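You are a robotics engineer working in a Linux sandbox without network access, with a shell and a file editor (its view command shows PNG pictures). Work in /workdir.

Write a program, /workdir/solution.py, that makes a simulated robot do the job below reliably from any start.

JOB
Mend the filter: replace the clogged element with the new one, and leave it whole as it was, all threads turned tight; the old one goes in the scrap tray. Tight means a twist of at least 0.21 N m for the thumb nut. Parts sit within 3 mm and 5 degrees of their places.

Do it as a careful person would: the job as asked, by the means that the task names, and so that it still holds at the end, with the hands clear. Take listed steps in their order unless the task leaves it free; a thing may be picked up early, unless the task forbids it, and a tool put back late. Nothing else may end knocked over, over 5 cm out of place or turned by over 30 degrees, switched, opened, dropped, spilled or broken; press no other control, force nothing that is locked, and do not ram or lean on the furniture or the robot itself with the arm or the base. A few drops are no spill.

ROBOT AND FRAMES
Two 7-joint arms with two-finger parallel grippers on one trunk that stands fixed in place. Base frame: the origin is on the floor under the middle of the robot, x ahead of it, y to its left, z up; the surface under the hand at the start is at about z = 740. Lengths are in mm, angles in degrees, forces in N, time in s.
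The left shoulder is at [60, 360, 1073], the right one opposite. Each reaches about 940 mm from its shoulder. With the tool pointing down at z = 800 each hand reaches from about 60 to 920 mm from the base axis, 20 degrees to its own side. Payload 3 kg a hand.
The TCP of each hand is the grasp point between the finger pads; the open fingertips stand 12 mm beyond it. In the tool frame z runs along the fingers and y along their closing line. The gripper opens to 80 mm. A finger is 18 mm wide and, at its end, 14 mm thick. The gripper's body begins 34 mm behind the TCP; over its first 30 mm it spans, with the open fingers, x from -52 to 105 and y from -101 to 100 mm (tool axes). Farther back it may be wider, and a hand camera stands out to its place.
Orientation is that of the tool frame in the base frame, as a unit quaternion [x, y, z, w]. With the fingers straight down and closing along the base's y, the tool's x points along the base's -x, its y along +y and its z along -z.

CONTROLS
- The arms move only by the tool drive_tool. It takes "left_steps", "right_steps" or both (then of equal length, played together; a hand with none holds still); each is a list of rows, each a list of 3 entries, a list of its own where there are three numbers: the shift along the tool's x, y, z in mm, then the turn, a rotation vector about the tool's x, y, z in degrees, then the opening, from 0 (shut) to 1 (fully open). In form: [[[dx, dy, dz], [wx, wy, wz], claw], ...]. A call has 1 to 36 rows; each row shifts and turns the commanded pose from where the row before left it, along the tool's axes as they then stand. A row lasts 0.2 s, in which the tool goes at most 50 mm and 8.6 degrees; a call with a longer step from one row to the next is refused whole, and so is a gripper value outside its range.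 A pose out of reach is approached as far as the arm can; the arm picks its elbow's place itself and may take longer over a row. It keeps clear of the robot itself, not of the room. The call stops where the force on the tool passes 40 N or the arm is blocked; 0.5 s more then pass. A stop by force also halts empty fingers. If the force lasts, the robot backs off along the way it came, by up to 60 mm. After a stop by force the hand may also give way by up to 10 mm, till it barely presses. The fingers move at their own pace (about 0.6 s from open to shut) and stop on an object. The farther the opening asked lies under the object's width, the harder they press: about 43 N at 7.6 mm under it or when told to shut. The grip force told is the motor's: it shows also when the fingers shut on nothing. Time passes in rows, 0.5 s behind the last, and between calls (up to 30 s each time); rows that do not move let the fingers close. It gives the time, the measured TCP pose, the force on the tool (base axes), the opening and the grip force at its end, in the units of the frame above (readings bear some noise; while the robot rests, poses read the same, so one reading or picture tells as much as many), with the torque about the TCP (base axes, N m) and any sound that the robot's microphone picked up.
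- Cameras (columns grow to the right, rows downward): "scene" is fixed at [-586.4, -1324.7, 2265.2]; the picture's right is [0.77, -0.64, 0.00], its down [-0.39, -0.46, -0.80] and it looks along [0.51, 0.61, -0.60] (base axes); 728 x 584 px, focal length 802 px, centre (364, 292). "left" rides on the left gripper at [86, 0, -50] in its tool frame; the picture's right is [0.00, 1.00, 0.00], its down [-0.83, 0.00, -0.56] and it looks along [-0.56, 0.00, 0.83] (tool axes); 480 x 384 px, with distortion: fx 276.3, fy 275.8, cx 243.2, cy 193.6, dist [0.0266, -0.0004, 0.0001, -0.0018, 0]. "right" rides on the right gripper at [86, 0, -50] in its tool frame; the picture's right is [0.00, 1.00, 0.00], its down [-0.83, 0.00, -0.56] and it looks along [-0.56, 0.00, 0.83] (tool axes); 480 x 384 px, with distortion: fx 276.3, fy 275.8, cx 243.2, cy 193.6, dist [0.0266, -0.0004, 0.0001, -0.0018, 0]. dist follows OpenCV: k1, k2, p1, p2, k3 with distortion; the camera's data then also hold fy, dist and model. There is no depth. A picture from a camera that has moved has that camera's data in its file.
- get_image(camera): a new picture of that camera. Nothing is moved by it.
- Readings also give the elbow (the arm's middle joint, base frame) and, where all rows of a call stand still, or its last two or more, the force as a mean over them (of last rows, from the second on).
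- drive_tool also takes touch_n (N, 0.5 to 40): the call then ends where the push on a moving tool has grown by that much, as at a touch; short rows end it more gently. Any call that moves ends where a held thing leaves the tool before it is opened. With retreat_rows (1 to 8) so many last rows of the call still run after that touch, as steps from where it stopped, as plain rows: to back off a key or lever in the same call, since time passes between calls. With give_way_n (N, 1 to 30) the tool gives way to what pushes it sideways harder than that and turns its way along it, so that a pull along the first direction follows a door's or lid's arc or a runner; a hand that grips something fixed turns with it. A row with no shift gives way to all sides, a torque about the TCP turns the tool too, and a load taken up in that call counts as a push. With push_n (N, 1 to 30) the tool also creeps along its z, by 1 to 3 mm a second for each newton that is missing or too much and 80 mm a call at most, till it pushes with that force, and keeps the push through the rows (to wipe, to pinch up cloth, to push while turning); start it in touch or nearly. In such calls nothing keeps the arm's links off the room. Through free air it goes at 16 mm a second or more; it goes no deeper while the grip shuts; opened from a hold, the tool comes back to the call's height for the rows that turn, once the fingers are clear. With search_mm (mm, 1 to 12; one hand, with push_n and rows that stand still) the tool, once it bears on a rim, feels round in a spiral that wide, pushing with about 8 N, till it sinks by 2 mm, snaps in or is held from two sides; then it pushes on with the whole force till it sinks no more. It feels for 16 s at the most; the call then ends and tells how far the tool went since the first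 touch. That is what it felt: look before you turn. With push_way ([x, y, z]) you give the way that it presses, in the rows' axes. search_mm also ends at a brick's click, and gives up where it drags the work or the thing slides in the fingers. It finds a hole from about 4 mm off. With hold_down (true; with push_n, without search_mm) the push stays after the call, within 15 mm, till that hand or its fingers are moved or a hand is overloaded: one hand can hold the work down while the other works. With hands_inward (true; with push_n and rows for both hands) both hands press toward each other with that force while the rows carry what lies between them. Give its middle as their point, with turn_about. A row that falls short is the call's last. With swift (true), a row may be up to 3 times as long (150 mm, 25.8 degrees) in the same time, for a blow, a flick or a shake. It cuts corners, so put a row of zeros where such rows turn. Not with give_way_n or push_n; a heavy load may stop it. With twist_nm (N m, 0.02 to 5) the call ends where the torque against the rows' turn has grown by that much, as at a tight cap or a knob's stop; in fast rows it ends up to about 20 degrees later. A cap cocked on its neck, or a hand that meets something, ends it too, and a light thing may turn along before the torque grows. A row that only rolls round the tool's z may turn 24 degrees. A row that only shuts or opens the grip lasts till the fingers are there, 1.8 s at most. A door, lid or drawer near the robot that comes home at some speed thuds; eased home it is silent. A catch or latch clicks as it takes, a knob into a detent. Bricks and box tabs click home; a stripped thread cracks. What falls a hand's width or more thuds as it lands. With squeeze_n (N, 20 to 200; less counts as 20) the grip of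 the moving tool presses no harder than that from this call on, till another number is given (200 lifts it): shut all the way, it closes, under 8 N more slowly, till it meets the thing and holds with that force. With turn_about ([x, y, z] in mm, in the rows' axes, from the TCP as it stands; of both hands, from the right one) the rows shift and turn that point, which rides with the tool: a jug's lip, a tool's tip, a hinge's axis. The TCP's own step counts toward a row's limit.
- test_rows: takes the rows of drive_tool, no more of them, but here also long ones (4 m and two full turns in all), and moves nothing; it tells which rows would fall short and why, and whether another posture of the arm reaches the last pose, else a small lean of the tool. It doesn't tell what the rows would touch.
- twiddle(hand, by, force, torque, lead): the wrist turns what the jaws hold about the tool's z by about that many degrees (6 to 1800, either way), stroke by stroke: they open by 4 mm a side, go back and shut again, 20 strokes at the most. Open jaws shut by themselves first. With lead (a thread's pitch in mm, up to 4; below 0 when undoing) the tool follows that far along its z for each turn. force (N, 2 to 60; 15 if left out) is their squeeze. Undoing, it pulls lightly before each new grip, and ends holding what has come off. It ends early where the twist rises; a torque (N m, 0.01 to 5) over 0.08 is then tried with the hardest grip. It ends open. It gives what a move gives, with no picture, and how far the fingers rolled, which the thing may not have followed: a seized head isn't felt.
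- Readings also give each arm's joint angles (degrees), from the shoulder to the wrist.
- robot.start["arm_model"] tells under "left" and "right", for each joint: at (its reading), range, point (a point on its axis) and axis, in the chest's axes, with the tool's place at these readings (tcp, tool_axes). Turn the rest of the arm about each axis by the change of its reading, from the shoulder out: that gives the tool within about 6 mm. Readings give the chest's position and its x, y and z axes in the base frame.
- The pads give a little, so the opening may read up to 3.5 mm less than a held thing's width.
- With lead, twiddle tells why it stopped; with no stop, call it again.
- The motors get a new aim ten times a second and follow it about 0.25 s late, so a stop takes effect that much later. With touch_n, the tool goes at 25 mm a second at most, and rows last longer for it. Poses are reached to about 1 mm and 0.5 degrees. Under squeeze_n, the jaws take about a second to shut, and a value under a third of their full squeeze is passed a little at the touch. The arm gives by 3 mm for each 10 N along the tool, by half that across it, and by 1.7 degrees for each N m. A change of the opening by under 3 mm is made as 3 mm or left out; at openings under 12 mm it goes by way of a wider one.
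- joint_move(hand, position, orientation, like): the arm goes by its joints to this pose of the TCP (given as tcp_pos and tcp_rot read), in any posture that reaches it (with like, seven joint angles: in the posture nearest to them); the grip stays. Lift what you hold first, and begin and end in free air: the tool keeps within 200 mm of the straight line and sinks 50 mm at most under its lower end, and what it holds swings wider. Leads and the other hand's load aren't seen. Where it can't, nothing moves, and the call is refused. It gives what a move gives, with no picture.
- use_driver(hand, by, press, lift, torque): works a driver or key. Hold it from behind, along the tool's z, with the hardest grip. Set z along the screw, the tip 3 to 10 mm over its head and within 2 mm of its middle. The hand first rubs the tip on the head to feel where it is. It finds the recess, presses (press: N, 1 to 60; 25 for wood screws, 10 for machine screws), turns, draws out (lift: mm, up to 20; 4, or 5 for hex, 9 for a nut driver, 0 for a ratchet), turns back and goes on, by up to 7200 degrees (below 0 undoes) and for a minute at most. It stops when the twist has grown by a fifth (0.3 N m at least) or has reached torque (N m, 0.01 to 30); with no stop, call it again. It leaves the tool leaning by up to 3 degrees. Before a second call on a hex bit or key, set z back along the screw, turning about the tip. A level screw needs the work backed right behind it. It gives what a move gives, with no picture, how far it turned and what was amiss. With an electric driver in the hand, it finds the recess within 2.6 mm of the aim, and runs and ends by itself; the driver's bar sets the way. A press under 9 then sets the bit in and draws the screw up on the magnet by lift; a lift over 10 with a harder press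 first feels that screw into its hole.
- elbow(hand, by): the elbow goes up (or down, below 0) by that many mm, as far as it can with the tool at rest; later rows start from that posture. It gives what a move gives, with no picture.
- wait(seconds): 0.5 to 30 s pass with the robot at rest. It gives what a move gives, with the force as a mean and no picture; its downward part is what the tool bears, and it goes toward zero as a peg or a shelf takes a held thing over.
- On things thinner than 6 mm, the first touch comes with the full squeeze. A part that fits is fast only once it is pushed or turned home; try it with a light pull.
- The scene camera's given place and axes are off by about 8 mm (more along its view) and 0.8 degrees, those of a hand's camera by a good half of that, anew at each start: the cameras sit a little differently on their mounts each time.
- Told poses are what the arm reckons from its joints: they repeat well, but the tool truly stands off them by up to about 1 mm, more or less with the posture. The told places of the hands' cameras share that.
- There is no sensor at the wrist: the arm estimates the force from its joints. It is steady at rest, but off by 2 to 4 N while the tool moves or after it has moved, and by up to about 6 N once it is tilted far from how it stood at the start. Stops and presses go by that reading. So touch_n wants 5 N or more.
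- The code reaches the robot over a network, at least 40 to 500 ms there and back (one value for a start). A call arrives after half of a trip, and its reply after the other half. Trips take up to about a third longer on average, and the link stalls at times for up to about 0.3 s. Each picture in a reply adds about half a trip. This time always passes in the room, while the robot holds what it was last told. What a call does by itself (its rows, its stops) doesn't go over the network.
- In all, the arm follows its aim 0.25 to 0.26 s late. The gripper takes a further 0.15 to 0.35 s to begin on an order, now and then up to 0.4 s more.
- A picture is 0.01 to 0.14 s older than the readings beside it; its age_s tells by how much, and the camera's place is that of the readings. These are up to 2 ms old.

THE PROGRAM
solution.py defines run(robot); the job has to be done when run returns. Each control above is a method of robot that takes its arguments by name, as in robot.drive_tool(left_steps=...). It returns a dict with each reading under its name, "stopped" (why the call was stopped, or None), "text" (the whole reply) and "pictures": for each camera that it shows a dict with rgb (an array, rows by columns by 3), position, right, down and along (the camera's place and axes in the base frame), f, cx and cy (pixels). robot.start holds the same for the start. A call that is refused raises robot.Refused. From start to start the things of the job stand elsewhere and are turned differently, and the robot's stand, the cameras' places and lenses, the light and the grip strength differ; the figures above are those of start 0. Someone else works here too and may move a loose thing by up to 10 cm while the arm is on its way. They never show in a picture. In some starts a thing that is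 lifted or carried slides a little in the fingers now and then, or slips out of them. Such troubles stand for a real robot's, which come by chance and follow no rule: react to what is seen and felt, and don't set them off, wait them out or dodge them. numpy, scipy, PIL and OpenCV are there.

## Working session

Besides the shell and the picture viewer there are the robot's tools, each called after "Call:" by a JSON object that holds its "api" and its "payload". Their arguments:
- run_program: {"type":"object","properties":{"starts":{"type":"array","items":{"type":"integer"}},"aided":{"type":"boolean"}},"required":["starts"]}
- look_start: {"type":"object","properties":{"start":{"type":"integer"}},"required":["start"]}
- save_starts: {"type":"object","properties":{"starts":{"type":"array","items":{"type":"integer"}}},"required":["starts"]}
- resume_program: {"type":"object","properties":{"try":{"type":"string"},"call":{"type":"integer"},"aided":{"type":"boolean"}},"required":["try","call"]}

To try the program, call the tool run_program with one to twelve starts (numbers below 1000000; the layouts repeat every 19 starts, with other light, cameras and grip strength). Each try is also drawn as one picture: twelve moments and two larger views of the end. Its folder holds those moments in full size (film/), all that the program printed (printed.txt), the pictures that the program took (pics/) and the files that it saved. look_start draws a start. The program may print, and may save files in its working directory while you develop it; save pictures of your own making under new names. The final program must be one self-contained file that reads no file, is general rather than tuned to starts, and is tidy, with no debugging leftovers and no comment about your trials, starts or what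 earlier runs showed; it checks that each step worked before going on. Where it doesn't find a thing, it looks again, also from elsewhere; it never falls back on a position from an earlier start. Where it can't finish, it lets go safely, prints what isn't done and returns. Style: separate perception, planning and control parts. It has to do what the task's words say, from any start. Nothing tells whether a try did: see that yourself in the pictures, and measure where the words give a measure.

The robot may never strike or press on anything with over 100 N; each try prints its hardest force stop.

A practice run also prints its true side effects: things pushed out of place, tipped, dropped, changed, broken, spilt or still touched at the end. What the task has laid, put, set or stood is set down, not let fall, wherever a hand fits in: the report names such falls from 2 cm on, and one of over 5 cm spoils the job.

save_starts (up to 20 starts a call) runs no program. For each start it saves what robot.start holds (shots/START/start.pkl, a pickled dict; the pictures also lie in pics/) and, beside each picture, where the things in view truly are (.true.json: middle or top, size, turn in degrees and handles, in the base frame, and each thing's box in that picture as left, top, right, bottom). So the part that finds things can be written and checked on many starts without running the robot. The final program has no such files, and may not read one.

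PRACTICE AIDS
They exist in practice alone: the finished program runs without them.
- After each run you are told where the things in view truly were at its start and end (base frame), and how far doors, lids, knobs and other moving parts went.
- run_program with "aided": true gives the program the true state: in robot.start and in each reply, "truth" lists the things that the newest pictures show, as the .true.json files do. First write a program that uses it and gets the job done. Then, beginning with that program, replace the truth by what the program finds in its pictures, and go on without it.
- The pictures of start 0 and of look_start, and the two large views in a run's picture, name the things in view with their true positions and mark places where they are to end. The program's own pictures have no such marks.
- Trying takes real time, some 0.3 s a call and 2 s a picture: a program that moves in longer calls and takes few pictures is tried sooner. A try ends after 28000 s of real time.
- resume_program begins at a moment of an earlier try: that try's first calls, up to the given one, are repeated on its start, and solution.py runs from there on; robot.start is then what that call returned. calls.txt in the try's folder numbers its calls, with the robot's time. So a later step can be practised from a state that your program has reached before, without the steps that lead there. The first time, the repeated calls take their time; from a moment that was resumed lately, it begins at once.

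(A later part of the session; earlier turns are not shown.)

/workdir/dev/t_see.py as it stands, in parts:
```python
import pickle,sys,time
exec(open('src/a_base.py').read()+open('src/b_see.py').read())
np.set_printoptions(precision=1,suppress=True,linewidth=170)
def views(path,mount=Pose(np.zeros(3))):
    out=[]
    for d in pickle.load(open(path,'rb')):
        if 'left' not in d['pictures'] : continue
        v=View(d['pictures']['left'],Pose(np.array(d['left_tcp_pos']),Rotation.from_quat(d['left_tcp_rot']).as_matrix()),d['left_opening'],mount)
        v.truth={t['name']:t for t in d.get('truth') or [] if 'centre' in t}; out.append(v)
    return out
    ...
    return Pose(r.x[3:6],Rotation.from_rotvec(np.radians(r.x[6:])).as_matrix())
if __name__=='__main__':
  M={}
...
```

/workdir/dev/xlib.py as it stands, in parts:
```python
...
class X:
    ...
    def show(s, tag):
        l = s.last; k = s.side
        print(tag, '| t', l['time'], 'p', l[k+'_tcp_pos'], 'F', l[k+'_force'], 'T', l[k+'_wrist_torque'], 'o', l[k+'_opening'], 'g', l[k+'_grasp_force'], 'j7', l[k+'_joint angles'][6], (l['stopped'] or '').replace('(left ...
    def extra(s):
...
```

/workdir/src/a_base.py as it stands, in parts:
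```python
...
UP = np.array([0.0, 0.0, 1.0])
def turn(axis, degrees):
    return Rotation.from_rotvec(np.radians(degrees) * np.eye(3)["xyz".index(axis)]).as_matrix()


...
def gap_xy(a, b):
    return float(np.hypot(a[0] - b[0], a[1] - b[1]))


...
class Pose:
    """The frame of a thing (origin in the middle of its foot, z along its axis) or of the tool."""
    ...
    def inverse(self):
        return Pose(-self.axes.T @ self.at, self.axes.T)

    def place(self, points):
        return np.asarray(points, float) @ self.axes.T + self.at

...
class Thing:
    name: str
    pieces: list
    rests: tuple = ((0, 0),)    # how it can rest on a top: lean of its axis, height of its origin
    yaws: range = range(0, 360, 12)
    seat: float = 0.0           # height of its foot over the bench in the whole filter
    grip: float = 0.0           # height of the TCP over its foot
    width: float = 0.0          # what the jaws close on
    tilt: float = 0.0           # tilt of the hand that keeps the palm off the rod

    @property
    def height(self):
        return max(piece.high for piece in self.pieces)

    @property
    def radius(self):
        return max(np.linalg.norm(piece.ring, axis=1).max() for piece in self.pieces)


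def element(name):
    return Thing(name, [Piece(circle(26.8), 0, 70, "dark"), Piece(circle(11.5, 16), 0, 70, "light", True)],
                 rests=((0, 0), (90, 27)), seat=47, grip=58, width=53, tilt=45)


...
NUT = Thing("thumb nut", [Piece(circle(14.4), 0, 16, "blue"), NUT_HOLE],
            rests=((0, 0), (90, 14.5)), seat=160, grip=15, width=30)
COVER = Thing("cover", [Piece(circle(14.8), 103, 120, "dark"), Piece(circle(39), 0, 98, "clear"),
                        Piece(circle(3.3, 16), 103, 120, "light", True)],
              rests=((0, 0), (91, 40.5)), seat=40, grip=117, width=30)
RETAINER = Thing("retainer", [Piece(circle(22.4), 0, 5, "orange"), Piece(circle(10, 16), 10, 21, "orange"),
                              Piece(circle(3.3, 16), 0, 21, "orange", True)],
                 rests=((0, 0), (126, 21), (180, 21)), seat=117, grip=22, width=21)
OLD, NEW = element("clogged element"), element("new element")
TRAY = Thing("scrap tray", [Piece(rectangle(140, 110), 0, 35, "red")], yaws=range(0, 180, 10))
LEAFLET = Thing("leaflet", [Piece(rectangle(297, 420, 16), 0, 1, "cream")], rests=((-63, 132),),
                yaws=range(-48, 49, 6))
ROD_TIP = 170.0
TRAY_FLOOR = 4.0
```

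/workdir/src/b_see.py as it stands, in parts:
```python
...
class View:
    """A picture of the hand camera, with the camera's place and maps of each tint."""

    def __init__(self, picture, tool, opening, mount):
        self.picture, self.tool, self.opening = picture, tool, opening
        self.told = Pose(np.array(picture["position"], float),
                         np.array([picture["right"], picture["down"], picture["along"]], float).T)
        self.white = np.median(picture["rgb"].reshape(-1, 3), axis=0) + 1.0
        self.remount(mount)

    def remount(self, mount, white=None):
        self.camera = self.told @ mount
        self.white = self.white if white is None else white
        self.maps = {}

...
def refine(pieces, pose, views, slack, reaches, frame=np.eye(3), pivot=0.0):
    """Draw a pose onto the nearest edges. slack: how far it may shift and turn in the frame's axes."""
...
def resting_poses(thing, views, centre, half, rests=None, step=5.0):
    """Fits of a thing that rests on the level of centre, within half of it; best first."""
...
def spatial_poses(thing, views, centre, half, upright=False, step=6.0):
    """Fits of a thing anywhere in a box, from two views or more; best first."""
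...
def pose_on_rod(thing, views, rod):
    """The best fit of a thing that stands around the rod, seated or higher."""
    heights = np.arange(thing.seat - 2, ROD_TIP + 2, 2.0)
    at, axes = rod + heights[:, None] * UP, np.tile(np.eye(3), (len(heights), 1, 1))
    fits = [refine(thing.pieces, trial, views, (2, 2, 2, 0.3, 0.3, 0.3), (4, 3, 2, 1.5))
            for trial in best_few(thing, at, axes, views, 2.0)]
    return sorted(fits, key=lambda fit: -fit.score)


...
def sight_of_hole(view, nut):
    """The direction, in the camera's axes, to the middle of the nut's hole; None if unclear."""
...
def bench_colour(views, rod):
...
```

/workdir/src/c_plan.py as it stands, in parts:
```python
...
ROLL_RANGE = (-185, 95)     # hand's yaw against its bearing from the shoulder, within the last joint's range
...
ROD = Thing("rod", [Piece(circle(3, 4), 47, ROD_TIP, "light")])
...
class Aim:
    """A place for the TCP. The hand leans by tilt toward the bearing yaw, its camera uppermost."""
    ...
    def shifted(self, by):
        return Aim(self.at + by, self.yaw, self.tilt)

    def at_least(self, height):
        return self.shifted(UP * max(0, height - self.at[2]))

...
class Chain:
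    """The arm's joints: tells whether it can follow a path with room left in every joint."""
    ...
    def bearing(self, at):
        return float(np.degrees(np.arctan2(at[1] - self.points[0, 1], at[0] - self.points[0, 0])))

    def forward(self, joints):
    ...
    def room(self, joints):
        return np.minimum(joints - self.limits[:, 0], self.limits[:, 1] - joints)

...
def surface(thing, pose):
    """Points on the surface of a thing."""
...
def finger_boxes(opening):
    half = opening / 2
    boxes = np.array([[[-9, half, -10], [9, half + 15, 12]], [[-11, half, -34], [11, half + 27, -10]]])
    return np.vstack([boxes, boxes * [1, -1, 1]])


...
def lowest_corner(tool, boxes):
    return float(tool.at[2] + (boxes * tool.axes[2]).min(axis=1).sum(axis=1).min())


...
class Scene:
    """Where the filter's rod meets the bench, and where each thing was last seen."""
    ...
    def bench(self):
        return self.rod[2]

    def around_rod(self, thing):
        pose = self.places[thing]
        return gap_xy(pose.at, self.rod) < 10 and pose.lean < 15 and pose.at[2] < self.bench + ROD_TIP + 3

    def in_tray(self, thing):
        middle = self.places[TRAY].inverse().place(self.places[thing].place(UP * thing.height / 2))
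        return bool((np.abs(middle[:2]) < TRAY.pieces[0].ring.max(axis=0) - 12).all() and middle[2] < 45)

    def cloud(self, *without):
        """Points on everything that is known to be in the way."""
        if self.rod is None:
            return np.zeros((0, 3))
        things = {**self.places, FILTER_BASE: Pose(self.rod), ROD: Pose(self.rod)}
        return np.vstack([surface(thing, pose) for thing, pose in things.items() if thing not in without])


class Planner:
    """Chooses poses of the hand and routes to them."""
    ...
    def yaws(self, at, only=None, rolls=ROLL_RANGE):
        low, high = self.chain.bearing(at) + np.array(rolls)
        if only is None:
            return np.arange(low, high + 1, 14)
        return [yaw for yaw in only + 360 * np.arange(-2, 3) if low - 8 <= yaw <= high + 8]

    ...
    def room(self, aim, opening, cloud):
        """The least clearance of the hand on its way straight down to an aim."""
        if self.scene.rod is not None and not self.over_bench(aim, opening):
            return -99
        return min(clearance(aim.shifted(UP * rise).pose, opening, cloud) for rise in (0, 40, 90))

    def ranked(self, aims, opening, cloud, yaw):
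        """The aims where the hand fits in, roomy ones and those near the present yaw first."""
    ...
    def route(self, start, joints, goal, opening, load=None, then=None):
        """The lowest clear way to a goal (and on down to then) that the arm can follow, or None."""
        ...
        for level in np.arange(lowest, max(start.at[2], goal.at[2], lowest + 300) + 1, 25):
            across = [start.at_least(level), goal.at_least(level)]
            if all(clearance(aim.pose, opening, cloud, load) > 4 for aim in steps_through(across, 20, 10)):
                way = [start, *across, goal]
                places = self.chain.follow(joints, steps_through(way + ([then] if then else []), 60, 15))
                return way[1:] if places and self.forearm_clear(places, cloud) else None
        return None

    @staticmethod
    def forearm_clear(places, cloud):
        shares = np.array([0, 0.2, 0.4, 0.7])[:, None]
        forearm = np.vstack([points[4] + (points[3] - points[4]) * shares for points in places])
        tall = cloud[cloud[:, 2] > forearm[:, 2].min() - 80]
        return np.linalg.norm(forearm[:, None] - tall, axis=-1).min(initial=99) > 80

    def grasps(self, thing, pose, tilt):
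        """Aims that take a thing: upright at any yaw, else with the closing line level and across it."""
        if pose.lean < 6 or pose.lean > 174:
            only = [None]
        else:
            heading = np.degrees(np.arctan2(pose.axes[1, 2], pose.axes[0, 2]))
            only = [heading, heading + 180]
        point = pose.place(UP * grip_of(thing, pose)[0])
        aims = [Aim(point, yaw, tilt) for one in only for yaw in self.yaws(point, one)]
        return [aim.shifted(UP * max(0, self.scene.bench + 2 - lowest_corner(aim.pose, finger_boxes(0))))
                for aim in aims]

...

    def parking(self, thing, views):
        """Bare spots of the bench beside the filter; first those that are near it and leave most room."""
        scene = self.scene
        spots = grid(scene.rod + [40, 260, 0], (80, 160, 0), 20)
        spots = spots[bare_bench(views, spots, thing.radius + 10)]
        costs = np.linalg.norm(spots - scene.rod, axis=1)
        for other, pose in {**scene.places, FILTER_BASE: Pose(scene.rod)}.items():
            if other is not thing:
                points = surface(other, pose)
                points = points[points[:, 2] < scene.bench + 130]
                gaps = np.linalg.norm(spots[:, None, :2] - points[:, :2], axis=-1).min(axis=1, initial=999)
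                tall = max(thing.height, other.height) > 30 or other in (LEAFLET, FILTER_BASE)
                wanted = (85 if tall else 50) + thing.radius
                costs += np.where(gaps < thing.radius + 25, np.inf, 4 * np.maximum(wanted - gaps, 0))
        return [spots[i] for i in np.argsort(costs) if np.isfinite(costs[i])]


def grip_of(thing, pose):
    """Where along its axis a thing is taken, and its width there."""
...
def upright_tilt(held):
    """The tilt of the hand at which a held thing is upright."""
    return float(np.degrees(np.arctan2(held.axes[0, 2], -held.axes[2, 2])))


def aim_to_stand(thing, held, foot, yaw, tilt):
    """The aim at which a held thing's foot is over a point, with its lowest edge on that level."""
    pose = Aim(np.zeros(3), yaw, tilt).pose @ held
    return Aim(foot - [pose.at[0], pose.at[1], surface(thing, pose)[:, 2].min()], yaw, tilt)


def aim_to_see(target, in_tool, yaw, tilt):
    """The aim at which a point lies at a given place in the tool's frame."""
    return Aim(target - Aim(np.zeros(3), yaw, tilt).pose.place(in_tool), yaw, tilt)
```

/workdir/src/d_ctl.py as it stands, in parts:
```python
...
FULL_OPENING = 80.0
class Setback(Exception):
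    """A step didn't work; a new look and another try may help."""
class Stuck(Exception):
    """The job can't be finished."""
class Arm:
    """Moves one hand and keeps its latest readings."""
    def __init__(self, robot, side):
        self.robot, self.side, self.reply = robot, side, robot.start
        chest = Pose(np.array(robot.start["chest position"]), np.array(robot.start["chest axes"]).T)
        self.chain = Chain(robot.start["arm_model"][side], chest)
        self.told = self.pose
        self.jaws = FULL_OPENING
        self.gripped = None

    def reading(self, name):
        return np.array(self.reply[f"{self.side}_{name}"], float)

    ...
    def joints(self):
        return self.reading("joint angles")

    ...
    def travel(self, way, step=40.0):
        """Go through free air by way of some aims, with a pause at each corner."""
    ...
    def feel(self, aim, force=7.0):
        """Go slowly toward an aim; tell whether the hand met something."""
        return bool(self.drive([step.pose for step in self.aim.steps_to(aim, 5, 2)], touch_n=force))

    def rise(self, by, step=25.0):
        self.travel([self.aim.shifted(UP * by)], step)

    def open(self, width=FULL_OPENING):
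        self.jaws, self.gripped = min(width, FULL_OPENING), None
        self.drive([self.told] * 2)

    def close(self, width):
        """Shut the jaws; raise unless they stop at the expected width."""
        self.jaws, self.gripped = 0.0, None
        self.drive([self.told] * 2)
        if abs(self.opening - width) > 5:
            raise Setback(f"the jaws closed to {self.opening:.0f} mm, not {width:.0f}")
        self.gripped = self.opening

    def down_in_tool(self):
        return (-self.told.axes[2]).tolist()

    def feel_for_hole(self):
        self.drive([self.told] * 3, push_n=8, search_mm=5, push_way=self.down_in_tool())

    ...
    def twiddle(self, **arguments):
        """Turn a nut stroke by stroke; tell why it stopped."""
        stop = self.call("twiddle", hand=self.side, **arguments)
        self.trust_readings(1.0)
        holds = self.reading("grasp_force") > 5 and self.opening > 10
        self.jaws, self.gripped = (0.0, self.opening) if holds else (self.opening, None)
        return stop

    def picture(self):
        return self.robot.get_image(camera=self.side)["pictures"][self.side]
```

```bash
cd /workdir; cat > src/e_job.py <<'E'
# ---------------------------------------------------------------------------- the job

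BENCH, IN_TRAY, ON_ROD = "on the bench", "in the scrap tray", "on the filter"
STACK = (OLD, NEW, RETAINER, COVER, NUT)
THREAD_START = ROD_TIP - 4
SEEN = 0.4                  # least score of a fit that is believed
SURVEY = ((450, 200, 12), (450, -40, 12), (650, 80, 10), (650, -160, 10), (450, 420, 25), (430, 80, 30))
SIGHTINGS = ((40, 0, (10, 0, 135)), (40, 0, (0, 0, 45)), (85, 0, (20, 35, 75)), (85, 28, (-5, 0, 70)),
             (-10, 0, (20, -35, 75)), (-80, 0, (0, 0, 45)), (-110, 0, (0, 60, 170)),
             (-170, 0, (0, 20, 60)), (-170, 28, (-5, 0, 70)))


class Job:
    def __init__(self, robot):
        self.robot = robot
        self.arm = Arm(robot, "left")
        self.scene = Scene()
        self.plan = Planner(self.arm.chain, self.scene)
        self.mount, self.white, self.overview = Pose(np.zeros(3)), None, []
        self.load = None        # the held thing and its pose in the tool's frame
        self.hints = {}         # where a thing that is not in the scene was last
        self.left_to_do = [(NUT, BENCH), (COVER, BENCH), (RETAINER, BENCH), (OLD, IN_TRAY),
                           (NEW, ON_ROD), (RETAINER, ON_ROD), (COVER, ON_ROD), (NUT, ON_ROD)]

    def mend(self):
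        Arm(self.robot, "right").travel([Aim(np.array([330.0, -680.0, 1230.0]), -50)])
        self.find_filter()
        self.find_the_rest()
        while self.left_to_do:
            self.bring(*self.left_to_do[0])
            self.left_to_do.pop(0)
        self.tighten()

    # looking

    def look(self):
        return View(self.arm.picture(), self.arm.pose, self.arm.opening, self.mount, self.white)

    def go(self, aims, hover=0.0):
        """Go to the first aim that can be reached, or so far above it; tell which, or None."""
        for aim in aims:
            way = self.plan.route(self.arm.aim, self.arm.joints, aim.shifted(UP * hover), self.arm.jaws,
                                  self.load, aim)
            if way:
                self.arm.travel(way)
                return aim
        return None

    def look_at(self, target, distance, rolls):
        """Pictures of a point from several sides."""
        views = []
        for roll in rolls:
            yaw = self.arm.chain.bearing(target) + roll
            aims = [aim_to_see(target, (86 - 0.47 * d, 0, 0.88 * d - 50), yaw + off, 0)
                    for d in (distance, distance + 80) for off in (0, -25, 25, -50, 50)]
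            if self.go(aims):
                views.append(self.look())
        return views

    def find_filter(self):
        """Find the thumb nut, and by its hole the rod and the camera's true place on the hand."""
        for x, y, tilt in SURVEY:
            if self.go([Aim(np.array([x, y, 1190.0]), 0, tilt)]):
                self.overview.append(self.look())
            if len(self.overview) >= 2:
                fits = spatial_poses(NUT, self.overview[-3:], [600, 0, 910], (360, 400, 60), upright=True)
                if fits and fits[0].score > SEEN and self.calibrate(fits[0].at):
                    return
        raise Stuck("the filter wasn't found")

    def calibrate(self, nut):
        sightings = []
        for roll, tilt, in_tool in SIGHTINGS:
            aim = aim_to_see(nut + UP * NUT.height, in_tool, self.arm.chain.bearing(nut) + roll, tilt)
            if self.go([aim]):
                view = self.look()
                sight = sight_of_hole(view, nut)
                if sight is not None:
                    sightings.append((view, sight))
                elif not sightings:
                    return False
        if len(sightings) < 5:
            return False
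        mount, nut, misfit = solve_mount(sightings, nut)
        if misfit > 0.6:
            return False
        self.mount, self.scene.rod = mount, nut - UP * NUT.seat
        self.scene.places = {thing: Pose(self.scene.rod + UP * thing.seat) for thing in STACK if thing is not NEW}
        for view in self.overview:
            view.remount(mount)
        self.white = bench_colour(self.overview, self.scene.rod)
        for view in self.overview:
            view.remount(mount, self.white)
        return True

    def find_the_rest(self):
        rod = self.scene.rod
        wanted = [(LEAFLET, [280, 0, 0], (220, 300), 16), (TRAY, [0, 0, 0], (300, 350), 10),
                  (NEW, [0, 0, 0], (300, 400), 5)]
        for shift, roll in (((0, 170, 0), 30), ((40, -120, 0), -30), ((0, 0, 0), -150), ((-150, 100, 0), 30)):
            self.overview += self.look_at(rod + shift, 430, [roll])
            for thing, offset, half, step in wanted:
                if thing not in self.scene.places:
                    fits = resting_poses(thing, self.overview[-3:], rod + offset, half, step=step)
                    self.believe(thing, fits)
            if all(thing in self.scene.places for thing, *_ in wanted):
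                return
        for thing in (TRAY, NEW):
            if thing not in self.scene.places:
                raise Stuck(f"the {thing.name} wasn't found")

    def believe(self, thing, fits, least=SEEN):
        """Enter the best fit that is good and possible in the scene; tell whether there was one."""
        fits = [fit for fit in fits if fit.score > least and self.scene.possible(thing, fit)]
        if fits:
            self.scene.places[thing] = max(fits, key=lambda fit: fit.score)
        return bool(fits)

    def see_again(self, thing, pose):
        """Check in a new picture that a thing is about where it should be, and note just where."""
        self.scene.places.pop(thing, None)
        self.hints[thing] = pose.at
        views = [self.look()]
        if gap_xy(pose.at, self.scene.rod) < 10 and pose.lean < 15:
            fits, least = pose_on_rod(thing, views, self.scene.rod), 0.3
        else:
            slack = (8, 8, 0.1, 0.1, 0.1, 0.1) if pose.lean < 1 else (8, 8, 1, 2, 2, 10)
            fits = [refine(thing.pieces, pose, views, slack, (8, 5, 3, 2, 1.5), pivot=thing.height / 2)]
            least = SEEN
        if not self.believe(thing, fits, least):
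            raise Setback("it isn't where it should be")
        return self.scene.places[thing]

    def candidates(self, thing, views, near, half):
        scene = self.scene
        fits = resting_poses(thing, views, [near[0], near[1], scene.bench], (half, half))
        if gap_xy(near, scene.places[TRAY].at) < half + 70:
            fits += resting_poses(thing, views, scene.places[TRAY].at + UP * TRAY_FLOOR, (65, 65))
        if gap_xy(near, scene.rod) < half + 40:
            fits += pose_on_rod(thing, views, scene.rod)
        return [fit for fit in fits if scene.possible(thing, fit)]

    def search(self, thing):
        """Look for a thing, first where it was last and then all over the bench."""
        rod = self.scene.rod
        last = np.array([*self.hints[thing][:2], self.scene.bench + 30])
        sweep = [(last, 330, 200)] * 2 + [(rod + [x, y, 30], 430, 280) for x, y in
                                          ((0, 0), (0, 300), (-200, 100), (0, 600), (200, 350), (-200, 450))]
        for centre, distance, half in sweep:
            views = self.look_at(centre, distance, (30, -70))
            fits = [fit for view in views for fit in self.candidates(thing, [view], centre, half)]
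            if len(views) > 1:
                fits += spatial_poses(thing, views, centre + UP * 60, (half, half, 90))
            fits = [fit for fit in fits if fit.score > 0.3 and self.scene.possible(thing, fit)]
            tried = []
            for fit in sorted(fits, key=lambda fit: -fit.score):
                middle = fit.place(UP * thing.height / 2)
                if len(tried) < 2 and all(gap_xy(middle, other) > 50 for other in tried):
                    tried.append(middle)
                    if self.inspect(thing, middle):
                        return
        raise Stuck(f"the {thing.name} is lost")

    def inspect(self, thing, near):
        """Settle from close views how a thing lies."""
        views = self.look_at(near, 270, (-70, 40))
        if len(views) < 2:
            return False
        fits = self.candidates(thing, views, near, 70)
        for fit in spatial_poses(thing, views, near, (70, 70, 60)):
            fit.score -= 0.06
            fits.append(fit)
        return self.believe(thing, fits)

    # handling

    def arrived(self, thing, goal):
        scene, pose = self.scene, self.scene.places[thing]
        if goal == IN_TRAY:
            return scene.in_tray(thing)
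        height = pose.at[2] - scene.bench
        if goal == BENCH:
            return pose.lean < 3 and height < 3 and not scene.in_tray(thing)
        highest = THREAD_START + 2 if thing is NUT else thing.seat + 2.2
        return scene.around_rod(thing) and gap_xy(pose.at, scene.rod) < 2 and height < highest

    def bring(self, thing, goal):
        """Take a thing to its goal, whatever happens to it on the way, and see that it is there."""
        hitches = 0
        for _ in range(16):
            try:
                if not self.load:
                    if thing not in self.scene.places:
                        self.search(thing)
                    if self.arrived(thing, goal):
                        return
                    self.pick(thing)
                    hitches = 0
                put = {BENCH: self.put_on_bench, IN_TRAY: self.put_in_tray, ON_ROD: self.put_on_rod}[goal]
                if not (hitches < 2 and put(thing)) and not self.put_on_bench(thing):
                    raise Stuck(f"there is no room to set the {thing.name} down")
            except Setback as why:
                print(f"{thing.name}: {why}")
                hitches += 1
                self.back_off(thing)
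        raise Stuck(f"the {thing.name} couldn't be put {goal}")

    def back_off(self, thing):
        """After a setback: rise, and forget the thing's place unless it is still held."""
        for _ in range(2):
            try:
                if not self.arm.gripped:
                    if self.load:
                        self.hints[thing], self.load = self.arm.pose.at, None
                    elif thing in self.scene.places:
                        self.hints[thing] = self.scene.places.pop(thing).at
                    self.arm.open(max(self.arm.jaws, thing.width + 14))
                level = self.scene.bench + ROD_TIP + 30 + (thing.grip if self.load else 0)
                self.arm.travel([self.arm.aim.at_least(level)], 15)
                return
            except Setback as why:
                print(f"{thing.name}: {why}")

    def obstacles(self, at_rod):
        """At the rod, the grips of the parts are known to fit the rod and the other parts on it."""
        stacked = [thing for thing in STACK if thing in self.scene.places and self.scene.around_rod(thing)]
        return self.scene.cloud(ROD, *stacked) if at_rod else self.scene.cloud()

    def approach(self, thing):
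        """Bring the open jaws around a thing; tell how wide it is between them."""
        arm, scene, pose = self.arm, self.scene, self.scene.places[thing]
        on_rod, width = scene.around_rod(thing), grip_of(thing, pose)[1]
        cloud = self.obstacles(on_rod)
        hover = max(70, scene.bench + ROD_TIP + 30 - pose.at[2] - thing.grip) if on_rod else 70
        for aims in self.plan.grasps(thing, pose, on_rod):
            for arm.jaws in (min(width + 30, FULL_OPENING), width + 12):
                grasp = self.go(self.plan.ranked(aims, arm.jaws, cloud, arm.aim.yaw), hover)
                if grasp:
                    seen = self.see_again(thing, pose)
                    moved = seen.place(UP * thing.grip) - pose.place(UP * thing.grip)
                    if np.linalg.norm(moved) > 3 and gap_xy(self.see_again(thing, seen).at, seen.at) > 1:
                        raise Setback("it is moving")
                    grasp = grasp.shifted(moved)
                    arm.travel([grasp.shifted(UP * 45)])
                    if arm.feel(grasp, 10) and arm.pose.at[2] > grasp.at[2] + 3:
                        raise Setback("the hand met something on its way down")
                    return width
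        raise Stuck(f"the hand can't get at the {thing.name}")

    def pick(self, thing):
        arm, scene = self.arm, self.scene
        width = self.approach(thing)
        on_rod = scene.around_rod(thing)
        held = centred(arm.pose.inverse() @ scene.places[thing])
        if thing is NUT and on_rod:
            self.unscrew()
        arm.close(width)
        self.load = (thing, held)
        del scene.places[thing]
        foot = (arm.pose @ held).at[2] - scene.bench
        arm.rise(max(ROD_TIP + 30 - foot, 20) if on_rod else 40, 15 if on_rod else 25)

    def unscrew(self):
        for _ in range(2):
            self.arm.twiddle(by=-1800, force=30, lead=-1.0)
            if self.arm.gripped:
                return
        raise Setback("it hasn't come off")

    def check_hold(self, foot, aim, spare=0.0):
        """Look how the held thing sits in the fingers; the aim that then stands it on a point."""
        thing, held = self.load
        seen = centred(pose_in_hand(thing, held, self.look()))
        self.load = (thing, seen)
        return aim_to_stand(thing, seen, foot, aim.yaw, aim.tilt + upright_tilt(seen) - upright_tilt(held))

    def let_go(self, rise):
        """Open and rise; tell where the thing should now be."""
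        (thing, held), arm = self.load, self.arm
        pose = arm.pose @ held
        self.hints[thing], self.load = pose.at, None
        arm.open(arm.opening + 14)
        arm.rise(rise)
        return pose

    def set_down(self, thing, foot, aim):
        aim = self.check_hold(foot, aim)
        self.arm.travel([aim.shifted(UP * 20)])
        if not self.arm.feel(aim.shifted(-UP * 12)):
            raise Setback("nothing bears it")
        pose = self.let_go(75)
        if pose.lean < 10:
            self.see_again(thing, Pose(np.array([pose.at[0], pose.at[1], foot[2]])))

    def put_on_bench(self, thing):
        held, cloud = self.load[1], self.obstacles(False)
        spots, tilt = self.plan.parking(thing, self.overview)[:24:3], upright_tilt(held)
        for spare in np.arange(0, abs(tilt) + 10, 10):
            for spot in spots:
                aims = self.plan.deliveries(thing, held, spot, tilt - np.sign(tilt) * spare)
                aim = self.go(self.plan.ranked(aims, self.arm.opening + 14, cloud, self.arm.aim.yaw), 35)
                if aim:
                    self.set_down(thing, spot, aim)
                    return True
        return False

    def put_in_tray(self, thing):
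        for _ in range(3):
            tray = self.scene.places[TRAY]
            floor = tray.at + UP * TRAY_FLOOR
            aims = self.plan.deliveries(thing, self.load[1], floor, self.arm.aim.tilt)
            aim = self.go(self.plan.ranked(aims, self.arm.opening + 14, self.obstacles(False), self.arm.aim.yaw), 70)
            if not aim:
                return False
            self.believe(TRAY, resting_poses(TRAY, [self.look()], tray.at, (120, 120), step=10), 0.3)
            if gap_xy(self.scene.places[TRAY].at, tray.at) < 10:
                self.set_down(thing, floor, aim)
                return True
        raise Setback("the tray doesn't stay in its place")

    def put_on_rod(self, thing):
        arm, held = self.arm, self.load[1]
        tilt, seat = upright_tilt(held), self.scene.rod + UP * (THREAD_START if thing is NUT else thing.seat)
        if not thing.rod_tilts[0] <= tilt <= thing.rod_tilts[1]:
            return False
        hover = self.scene.bench + ROD_TIP + 30 - seat[2]
        aims = self.plan.deliveries(thing, held, seat, tilt, (-50, 95) if thing is NUT else ROLL_RANGE)
        aim = self.go(self.plan.ranked(aims, arm.opening + 14, self.obstacles(True), arm.aim.yaw), hover)
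        if not aim:
            return False
        aim = self.check_hold(seat, aim)
        arm.travel([aim.shifted(UP * (hover - 15))])
        for _ in range(3):
            arm.feel(Aim(np.array([*arm.aim.at[:2], aim.at[2] - 6]), aim.yaw, aim.tilt))
            if arm.pose.at[2] - aim.at[2] > 1.8:
                arm.feel_for_hole()
            if arm.pose.at[2] - aim.at[2] <= 1.8:
                break
        if arm.pose.at[2] - aim.at[2] > 10:
            raise Setback("it doesn't go onto the rod")
        if thing is NUT:
            arm.roll(120, 8, push_n=5, push_way=arm.down_in_tool(), twist_nm=0.5)
            if not arm.feel(arm.aim.shifted(UP * 7), 6):
                raise Setback("its thread hasn't caught")
        self.see_again(thing, self.let_go(max(70, self.scene.bench + ROD_TIP + 30 - arm.pose.at[2])))
        return True

    def tighten(self):
        """Screw the nut down, prove the twist with a slow stroke, and see that it is as low as before."""
        arm = self.arm
        for _ in range(5):
            try:
                self.bring(NUT, ON_ROD)
                self.approach(NUT)
                if not any("twist" in arm.twiddle(by=1800, force=20, lead=1.0, torque=0.3) for _ in range(2)):
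                    raise Setback("it isn't down yet")
                arm.open(NUT.width + 14)
                if arm.aim.yaw - arm.chain.bearing(arm.aim.at) < ROLL_RANGE[0] + 40:
                    arm.roll(-72, 8)
                arm.close(NUT.width)
                tight = arm.roll(25, 0.7, twist_nm=0.45)
                arm.open(NUT.width + 14)
                arm.rise(70)
                height = self.see_again(NUT, self.scene.places[NUT]).at[2] - self.scene.bench
                if tight and height > NUT.seat + 2:
                    raise Stuck("the nut is tight, but higher than it was")
                if tight:
                    return
            except Setback as why:
                print(f"{NUT.name}: {why}")
                arm.gripped = None
                self.back_off(NUT)
        raise Stuck("the nut didn't get tight")

    def leave(self):
        """Set down what is still held, open the jaws and lift the hand clear."""
        if self.load and self.arm.gripped:
            try:
                if not self.put_on_bench(self.load[0]):
                    self.arm.feel(Aim(np.array([*self.arm.aim.at[:2], self.scene.bench]),
                                      self.arm.aim.yaw, self.arm.aim.tilt))
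            except Setback as why:
                print(why)
        self.arm.open(self.arm.opening + 14)
        if self.scene.rod is not None:
            self.arm.travel([self.arm.aim.at_least(self.scene.bench + ROD_TIP + 150)])


def run(robot):
    job = Job(robot)
    try:
        job.mend()
        print("The filter is mended, and the clogged element is in the scrap tray.")
    except (Stuck, Setback) as why:
        steps = [f"{thing.name} {goal}" for thing, goal in job.left_to_do] + ["thumb nut tight"]
        print(f"Stopped: {why}. Not done: {', '.join(steps)}.")
    try:
        job.leave()
    except Setback as why:
        print(f"The hand isn't clear: {why}")
E
python - <<'E'
def sub(f,a,b,n=1):
    s=open(f).read(); assert s.count(a)>=1,(f,a); open(f,'w').write(s.replace(a,b))
A,B,C,D='src/a_base.py','src/b_see.py','src/c_plan.py','src/d_ctl.py'
sub(A,'''    tilt: float = 0.0           # tilt of the hand that keeps the palm off the rod
''','''    tilts: tuple = (0, 20, 35)  # tilts of the hand to take it with; the first serves at the rod
    rod_tilts: tuple = (-50, 50)    # from which tilt to which the hand keeps off the rod
    play: float = 0.3           # how far it can stand off the rod's axis
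''')
sub(A,'seat=47, grip=58, width=53, tilt=45)','seat=47, grip=55, width=53,\n                 tilts=(45, 55, 20, 0), rod_tilts=(41, 75), play=8)')
sub(B,'def __init__(self, picture, tool, opening, mount):','def __init__(self, picture, tool, opening, mount, white=None):')
sub(B,'        self.remount(mount)\n','        self.remount(mount, white)\n')
sub(B,'''    fits = [refine(thing.pieces, trial, views, (2, 2, 2, 0.3, 0.3, 0.3), (4, 3, 2, 1.5))
''','''    slack = (thing.play, thing.play, 1 if thing.play > 1 else 4, 0.1, 0.1, 0.1)
    fits = [refine(thing.pieces, trial, views, slack, (5, 3, 2, 1.5))
''')
sub(C,'''    def cloud(self, *without):''','''    def possible(self, thing, pose):
        """Whether a thing could be there: not inside another one, and not behind the leaflet."""
        middle = pose.place(UP * thing.height / 2)
        if middle[2] < self.bench + 40 and gap_xy(middle, self.rod) < 45 + min(thing.radius, thing.height / 2) - 5:
            return False
        if LEAFLET in self.places and thing is not LEAFLET:
            on_sheet = self.places[LEAFLET].inverse().place(middle)
            if on_sheet[2] < 5 and abs(on_sheet[1]) < LEAFLET.pieces[0].ring[:, 1].max():
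                return False
        twin = self.places.get({OLD: NEW, NEW: OLD}.get(thing))
        return twin is None or np.linalg.norm(twin.place(UP * thing.height / 2) - middle) > 35

    def cloud(self, *without):''')
s=open(C).read(); i=s.index('    def grasps(self'); j=s.index('    def parking(')
s=s[:i]+'''    def grasps(self, thing, pose, on_rod):
        """Groups of aims that take a thing, the handiest group first.

        A thing that lies is taken across its axis, so that tilting the hand stands it up."""
        point = pose.place(UP * grip_of(thing, pose)[0])
        if pose.lean < 6 or on_rod:
            floor = point[2] - 12
            groups = [[Aim(point, yaw, tilt) for yaw in self.yaws(point)]
                      for tilt in (thing.tilts[:1] if on_rod else thing.tilts)]
        else:
            floor = self.scene.bench + 2
            heading = np.degrees(np.arctan2(pose.axes[1, 2], pose.axes[0, 2]))
            ways = [None] if pose.lean > 174 else [heading, heading + 180]
            groups = [[Aim(point, yaw, tilt) for yaw in self.yaws(point, way)]
                      for way in ways for tilt in range(-25, 66, 10)]
            groups = sorted(filter(None, groups),
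                            key=lambda aims: abs(upright_tilt(aims[0].pose.inverse() @ pose) - thing.tilts[0]))
        return [[aim.shifted(UP * max(0, floor - lowest_corner(aim.pose, finger_boxes(0)))) for aim in aims]
                for aims in groups]

    def deliveries(self, thing, held, foot, tilt, rolls=ROLL_RANGE):
        return [aim_to_stand(thing, held, foot, yaw, tilt) for yaw in self.yaws(foot, rolls=rolls)]

'''+s[j:]
open(C,'w').write(s)
sub(C,'''def aim_to_stand(thing, held, foot, yaw, tilt):
    """The aim at which a held thing's foot is over a point, with its lowest edge on that level."""
    pose = Aim(np.zeros(3), yaw, tilt).pose @ held
    return Aim(foot - [pose.at[0], pose.at[1], surface(thing, pose)[:, 2].min()], yaw, tilt)
''','''def centred(held):
    """A pose in the tool's frame as the shut jaws leave it: its axis midway between them."""
    return Pose(held.at * [1, 0, 1], turn("y", 180 - upright_tilt(held)), held.score)


def aim_to_stand(thing, held, foot, yaw, tilt):
    """The aim at which a held thing's middle is over a point, and its lowest edge on that level."""
    pose = Aim(np.zeros(3), yaw, tilt).pose @ held
    middle = pose.place(UP * thing.height / 2)
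    return Aim(foot - [middle[0], middle[1], surface(thing, pose)[:, 2].min()], yaw, tilt)
''')
sub(C,'''        tall = cloud[cloud[:, 2] > forearm[:, 2].min() - 80]
        return np.linalg.norm(forearm[:, None] - tall, axis=-1).min(initial=99) > 80
''','''        lowest = forearm[:, 2].min()
        tall = cloud[cloud[:, 2] > lowest - 80]
        return (lowest > cloud[:, 2].min(initial=lowest - 99, where=len(cloud) > 0) * 0 + (cloud[:, 2].min() + 90 if len(cloud) else 0)
                and np.linalg.norm(forearm[:, None] - tall, axis=-1).min(initial=99) > 80)
''')
s=open(C).read(); i=s.index('    @staticmethod\n    def forearm_clear'); j=s.index('    def grasps(')
s=s[:i]+'''    def forearm_clear(self, places, cloud):
        if self.scene.rod is None:
            return True
        shares = np.array([0, 0.2, 0.4, 0.7])[:, None]
        forearm = np.vstack([points[4] + (points[3] - points[4]) * shares for points in places])
        lowest = forearm[:, 2].min()
        gaps = np.linalg.norm(forearm[:, None] - cloud[cloud[:, 2] > lowest - 80], axis=-1)
        return lowest > self.scene.bench + 90 and gaps.min(initial=99) > 80

'''+s[j:]
open(C,'w').write(s)
sub('src/e_job.py','def check_hold(self, foot, aim, spare=0.0)','def check_hold(self, foot, aim)')
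E
cat > dev/wrap.py <<'E'


# ================= development wrapper
import pickle as _pk, time as _tm, traceback as _tb, builtins as _bi
np.set_printoptions(precision=1, suppress=True, linewidth=200)
_LOG = open('log.txt', 'w'); _REC = []; _J = {}
def _log(*a): _bi.print(*a, file=_LOG, flush=True)
def print(*a): _log('PRINT', *a); _bi.print(*a)
_call = Arm.call
def _c(self, control, **kw):
    s = _call(self, control, **kw); r = self.reply; _J['n'] = _J.get('n', 0) + 1
    o = {k: v for k, v in kw.items() if not k.endswith('steps') and k not in ('push_way', 'hand')}
    ex = [x for x in r['text'].split('\n') if not x.startswith(('left', 'right_', 'chest', 'time', 'stopped'))]
    y = self.pose.axes
    _log('  #%d t%.1f' % (_J['n'], r['time']), control[:5], len(kw.get(self.side + '_steps', [])), o or '', self.pose.at, 'y%.0f t%.0f' % (np.degrees(np.arctan2(-y[0, 1], y[1, 1])), np.degrees(np.arctan2(y[2, 0], -y[2, 2]))), 'e', self.pose.at - self.told.at, 'F', self.reading('force'), 'o', self.opening, 'j', self.joints.round().astype(int).tolist() if _J.get('v') else int(self.joints[6]),
         s.replace('(left hand): ', '').replace("the force on the tool changed by as much as was asked; the commanded pose now lies on the row's line, as far along as the tool got", 'TOUCH').replace('; the commanded pose is now the measured one', '')[:170], *ex)
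    return s
Arm.call = _c
def _pic(self):
    g = self.robot.get_image(camera=self.side); _J['n'] = _J.get('n', 0) + 1
    _J['truth'] = {t['name']: t for t in g.get('truth') or [] if 'centre' in t}
    return g['pictures'][self.side]
Arm.picture = _pic
_NM = {'thumb nut': 'thumb nut', 'cover': 'filter cover', 'retainer': 'element retainer'}
def _tr(thing, pose):
    t = _J.get('truth', {}).get(_NM.get(thing.name, thing.name))
    return '' if not t else 'ERR %s tilt %s' % (pose.place(UP * thing.height / 2) - t['centre'], t['tilt'])
_look = Job.look
def _l(self):
    v = _look(self); _J['job'] = self
    _REC.append(dict(n=_J['n'], pic={k: x for k, x in v.picture.items() if k != 'rgb'}, tool=(v.tool.at, v.tool.axes), opening=v.opening, truth=_J['truth']))
    _log('  #%d look' % _J['n']); return v
Job.look = _l
_bel = Job.believe
def _b(self, thing, fits, least=SEEN):
    ok = _bel(self, thing, fits, least); p = self.scene.places.get(thing)
    _log('  believe', thing.name, ok, *([p.at - self.scene.rod, 'lean %.0f' % p.lean, '%.2f' % p.score, _tr(thing, p)] if ok else []), [(round(f.score, 2), round(f.lean)) for f in sorted(fits, key=lambda f: -f.score)[:4]], *([] if ok else [_J['truth'].get(_NM.get(thing.name, thing.name))]))
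    return ok
Job.believe = _b
_pih = pose_in_hand
def pose_in_hand(thing, held, view):
    r = _pih(thing, held, view)
    _log('  inhand', thing.name, 'd', r.at - held.at, 'tilt %.1f->%.1f' % (upright_tilt(held), upright_tilt(r)), '%.2f' % r.score, _tr(thing, view.tool @ r)); return r
_sm = solve_mount
def solve_mount(s, nut):
    r = _sm(s, nut); _log('  mount', len(s), r[0].at, r[1], '%.2f' % r[2], 'first', nut); return r
def _wrap(name):
    f = getattr(Job, name)
    def g(self, *a):
        _log(name.upper(), *[getattr(x, 'name', x) for x in a if isinstance(x, (Thing, str))]); return f(self, *a)
    setattr(Job, name, g)
for _n in ('bring', 'search', 'inspect', 'approach', 'put_on_rod', 'put_on_bench', 'put_in_tray', 'tighten', 'leave'): _wrap(_n)
_run = run
def run(robot):
    try: _run(robot)
    except Exception: _log(_tb.format_exc()); raise
    finally:
        j = _J.get('job')
        _pk.dump(dict(rec=_REC, mount=j and (j.mount.at, j.mount.axes), white=j and j.white, rod=j and j.scene.rod), open('rec.pkl', 'wb'))
E
cat > build.sh <<'E'
#!/bin/bash
cd /workdir; cat src/a_base.py src/b_see.py src/c_plan.py src/d_ctl.py src/e_job.py > final.py
if [ "$1" = final ]; then cp final.py solution.py; else cat final.py dev/wrap.py $1 > solution.py; fi
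python -c "import ast;ast.parse(open('solution.py').read())"; python -m pyflakes final.py 2>/dev/null; wc -l final.py
E
chmod +x build.sh; ./build.sh
```

```text
1216 final.py
```

```bash
cd /workdir; cat > dev/mock.py <<'E'
import pickle,json,sys,time,glob
exec(open('final.py').read())
np.set_printoptions(precision=0,suppress=True,linewidth=200)
class Mock:
    class Refused(Exception): pass
    def __init__(s,n):
        s.start=pickle.load(open(f'shots/{n}/start.pkl','rb')); s.st={k:v for k,v in s.start.items() if k!='pictures'}; s.job=None; s.rows=0; s.minroom=99; s.carry=0
        s.T={t['name']:t for f in glob.glob(f'shots/{n}/pics/*.true.json') for t in json.load(open(f))['things'] if 'centre' in t}
        s.ch={k:Chain(s.start['arm_model'][k],Pose(np.array(s.start['chest position']))) for k in('left','right')}
    def drive_tool(s,left_steps=None,right_steps=None,**o):
        k='left' if left_steps else 'right'; rows=left_steps or right_steps; st=s.st=dict(s.st); st['stopped']=None
        p=Pose(np.array(st[k+'_tcp_pos']),Rotation.from_quat(st[k+'_tcp_rot']).as_matrix()); q=np.array(st[k+'_joint angles']); ch=s.ch[k]
        for d,w,c in rows:
            assert np.linalg.norm(d)<=50 and np.linalg.norm(w)<=8.6,(d,w)
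            p0=p; p=p@Pose(np.array(d),Rotation.from_rotvec(np.radians(w)).as_matrix()); s.rows+=1; j=s.job
            if j and j.load: s.carry+=1
            for _ in range(3):
                tool,points,axes=ch.forward(q); miss=np.r_[(p.at-tool.at)/300,Rotation.from_matrix(p.axes@tool.axes.T).as_rotvec()]
                J=np.vstack([np.cross(axes,tool.at-points).T/300,axes.T]); q=q+np.degrees(J.T@np.linalg.solve(J@J.T+1e-4*np.eye(6),miss))
            s.minroom=min(s.minroom,ch.room(q).min())
            if 'touch_n' in o and j.load:
                th,h=j.load; P=p@h; z=surface(th,P)[:,2].min()-750
                fl=(166 if th is NUT else th.seat) if gap_xy(P.at,j.scene.rod)<10 else 4 if gap_xy(P.at,j.scene.places[TRAY].at)<50 else 0
                if z<fl: p.at=p.at+UP*(fl-z); st['stopped']='touch'; break
                if p.at[2]>p0.at[2]+1: p=p0; st['stopped']='touch'; break
        st[k+'_tcp_pos']=p.at; st[k+'_tcp_rot']=Rotation.from_matrix(p.axes).as_quat(); st[k+'_joint angles']=q
        st[k+'_opening']=max(c*80,s.w if c==0 else 0)
        if o.get('twist_nm')==0.45: st['stopped']='torque'
        return st
    def twiddle(s,by,**o):
        st=s.st=dict(s.st); st['stopped']='twist'; st['left_grasp_force']=30*(by<0); st['left_opening']=30 if by<0 else 48
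        st['left_tcp_pos']=st['left_tcp_pos']+UP*(-6*np.sign(by))
        if by>0: s.job.scene.places[NUT].at[2]=910
        return st
def bare_bench(v,spots,r): return np.ones(len(spots),bool)
def pose_in_hand(t,h,v): return h
def mock(n,edit=None,verbose=False):
    r=Mock(n); T=r.T; out=[]
    class J(Job):
        def look(s): return None
        def find_filter(s):
            s.go([Aim(np.array([450,-40,1190.]),0,12)]); F=[t['centre'] for k,t in T.items() if k in('thumb nut','filter cover')]
            F=F[0] if F else np.array(T['scrap tray']['centre'])+[10,160,0]
            nut=np.array([*F[:2],910.]); ok=''
            for roll,tilt,it in SIGHTINGS: ok+='x' if s.go([aim_to_see(nut+UP*16,it,s.arm.chain.bearing(nut)+roll,tilt)]) else '-'
            out.append(ok); s.scene.rod=nut-UP*160; s.scene.places={t:Pose(s.scene.rod+UP*t.seat) for t in STACK if t is not NEW}
        def find_the_rest(s):
            out.append(str(len(s.look_at(s.scene.rod+[0,170,0],430,[30])))); P=s.scene.places; P[TRAY]=Pose(s.scene.rod+[-10,-160,0]); L=T['leaflet']; R=turn('z',L['yaw']+90)
            P[LEAFLET]=Pose(np.array(L['centre'])-29.5*R[:,0],R@turn('y',-63)); P[NEW]=Pose(np.array([*T['new element']['centre'][:2],750.]))
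        def see_again(s,t,p): s.scene.places[t]=p; return p
        def believe(s,*a): return True
        def search(s,t): s.scene.places[t]=s.dropped(t)
        def approach(s,t):
            w=Job.approach(s,t); r.w=w; a=s.arm.aim; out.append('%s<%.0f/%.0f'%(t.name[:3],a.yaw-s.arm.chain.bearing(a.at),a.tilt)); return w
        def let_go(s,rise):
            a=s.arm.aim; p=s.last=Job.let_go(s,rise); out.append('>%.0f,%.0f@%.0f/%.0f%s'%(*(p.at-s.scene.rod)[:2],a.yaw-s.arm.chain.bearing(a.at),a.tilt,' L%.0f'%p.lean if p.lean>1 else '')); return p
    globals()['resting_poses']=lambda *a,**k:[]
    j=r.job=J(r); r.w=0; t=time.time()
    if edit: edit(j,r)
    try: j.mend(); res='ok'
    except (Stuck,Setback) as e: res='FAIL '+str(e)
    print(n,res,j.scene.rod[:2],'rows',r.rows,r.carry,'room %.0f'%r.minroom,'%.0fs'%(time.time()-t),' '.join(out))
if __name__=='__main__':
    for n in map(int,sys.argv[1:]):
        try: mock(n)
        except KeyError as e: print(n,'no truth',e)
E
(python dev/mock.py 0 1 2 3 4 5 6 7 8 9 > /tmp/a.txt 2>&1 &  python dev/mock.py 10 11 12 13 14 15 16 17 18 > /tmp/b.txt 2>&1; wait); cat /tmp/a.txt /tmp/b.txt
```

```text
0 ok [410.   0.] rows 643 275 room 11 3s xxxxxxxxx 1 thu<39/-0 >80,160@39/0 cov<53/-0 >-40,220@81/0 ret<95/-0 >100,260@-143/0 clo<-101/45 >-10,-160@-101/45 new<-59/45 >-0,0@-45/45 ret<-31/-0 >0,0@-157/0 cov<-171/0 >0,0@-143/0 thu<-115/0 >0,-0@-170/0 thu<-171/0
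1 ok [410.  50.] rows 669 268 room 11 2s xxxxxxxxx 1 thu<53/-0 >80,160@53/0 cov<67/0 >20,300@25/0 ret<67/-0 >120,420@-3/0 clo<67/45 >-10,-160@11/45 new<-17/45 >-40,160@-17/45 new<-17/45 >-0,-0@-3/45 ret<-59/-0 >-0,-0@-3/0 cov<-45/-0 >0,0@-3/0 thu<-17/0 >0,-0@-114/0 thu<-115/0
2 no truth 'leaflet'
3 ok [460.   0.] rows 644 254 room 11 2s xxxxxxxxx 1 thu<39/-0 >60,240@11/0 cov<39/0 >-40,340@-17/0 ret<11/0 >100,400@-31/0 clo<11/45 >-10,-160@39/45 new<-17/45 >-0,0@-3/45 ret<-45/-0 >-0,-0@-3/0 cov<-129/0 >-0,-0@-59/0 thu<-73/0 >0,0@-170/0 thu<-171/0
Traceback (most recent call last):
  File "/workdir/dev/mock.py", line 65, in <module>
    try: mock(n)
         ~~~~^^^
  File "/workdir/dev/mock.py", line 60, in mock
    try: j.mend(); res='ok'
         ~~~~~~^^
  File "<string>", line 846, in mend
  File "<string>", line 1010, in bring
  File "/workdir/dev/mock.py", line 52, in search
    def search(s,t): s.scene.places[t]=s.dropped(t)
                                       ^^^^^^^^^
AttributeError: 'J' object has no attribute 'dropped'
10 no truth 'leaflet'
11 FAIL the thumb nut couldn't be put on the filter [410.  50.] rows 956 369 room 11 19s xxxxxxxxx 1 thu<53/-0 >80,220@11/0 cov<39/0 >20,340@-17/0 ret<-3/-0 >120,140@-3/0 clo<-17/45 >-10,-160@-3/45 new<39/45 >0,-0@67/45 ret<11/-0 >-0,-0@-101/0 cov<-143/0 >-0,-0@-73/0 thu<-87/-0 >80,160@-87/0 thu<-87/-0 >80,160@-87/0 thu<-87/0 >80,160@-87/0 thu<-87/0 >80,160@-87/0 thu<-87/0 >80,160@-87/0 thu<-87/0 >80,160@-87/0 thu<-87/0 >80,160@-87/0 thu<-87/0 >80,160@-87/0 thu<-87/0 >80,160@-87/0 thu<-87/0 >80,160@-87/0 thu<-87/0 >80,160@-87/0 thu<-87/0 >80,160@-87/0 thu<-87/0 >80,160@-87/0 thu<-87/0 >80,160@-87/0 thu<-87/0 >80,160@-87/0 thu<-87/0 >80,160@-87/0
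12 no truth 'leaflet'
13 no truth 'leaflet'
14 ok [410.   0.] rows 631 264 room 12 3s xxxxxxxxx 1 thu<39/0 >20,220@-115/0 cov<-129/0 >20,360@-171/0 ret<-87/-0 >80,160@11/0 clo<25/45 >-10,-160@39/45 new<67/45 >0,-0@67/45 ret<39/-0 >-0,-0@53/0 cov<-3/0 >0,0@39/0 thu<11/-0 >-0,-0@-86/0 thu<-45/0
15 FAIL there is no room to set the retainer down [410. -50.] rows 225 56 room 18 7s xxxxxxxxx 1 thu<39/-0 >80,140@53/0 cov<67/0 >40,320@-3/0 ret<25/-0
16 no truth 'new element'
17 ok [510. -50.] rows 689 281 room 14 5s xxxxxxxx- 1 thu<39/0 >-20,240@-31/0 cov<-17/-0 >80,340@-45/0 ret<-17/-0 >-40,420@-73/0 clo<-31/45 >-10,-160@-73/45 new<67/20 >-40,120@95/20 new<95/45 >-0,0@-17/45 ret<81/20 >-0,0@95/20 cov<53/0 >0,0@81/0 thu<53/-0 >0,0@-44/0 thu<-45/-0
18 ok [410. -50.] rows 636 262 room 10 2s xxxxxxxxx 1 thu<53/-0 >80,180@-115/0 cov<-87/-0 >-20,280@-115/0 ret<-101/0 >120,300@-129/0 clo<-87/45 >-10,-160@-73/45 new<53/45 >0,-0@53/45 ret<-17/0 >-0,0@11/0 cov<-17/0 >0,-0@25/0 thu<-3/0 >-0,0@-100/0 thu<-101/0
```

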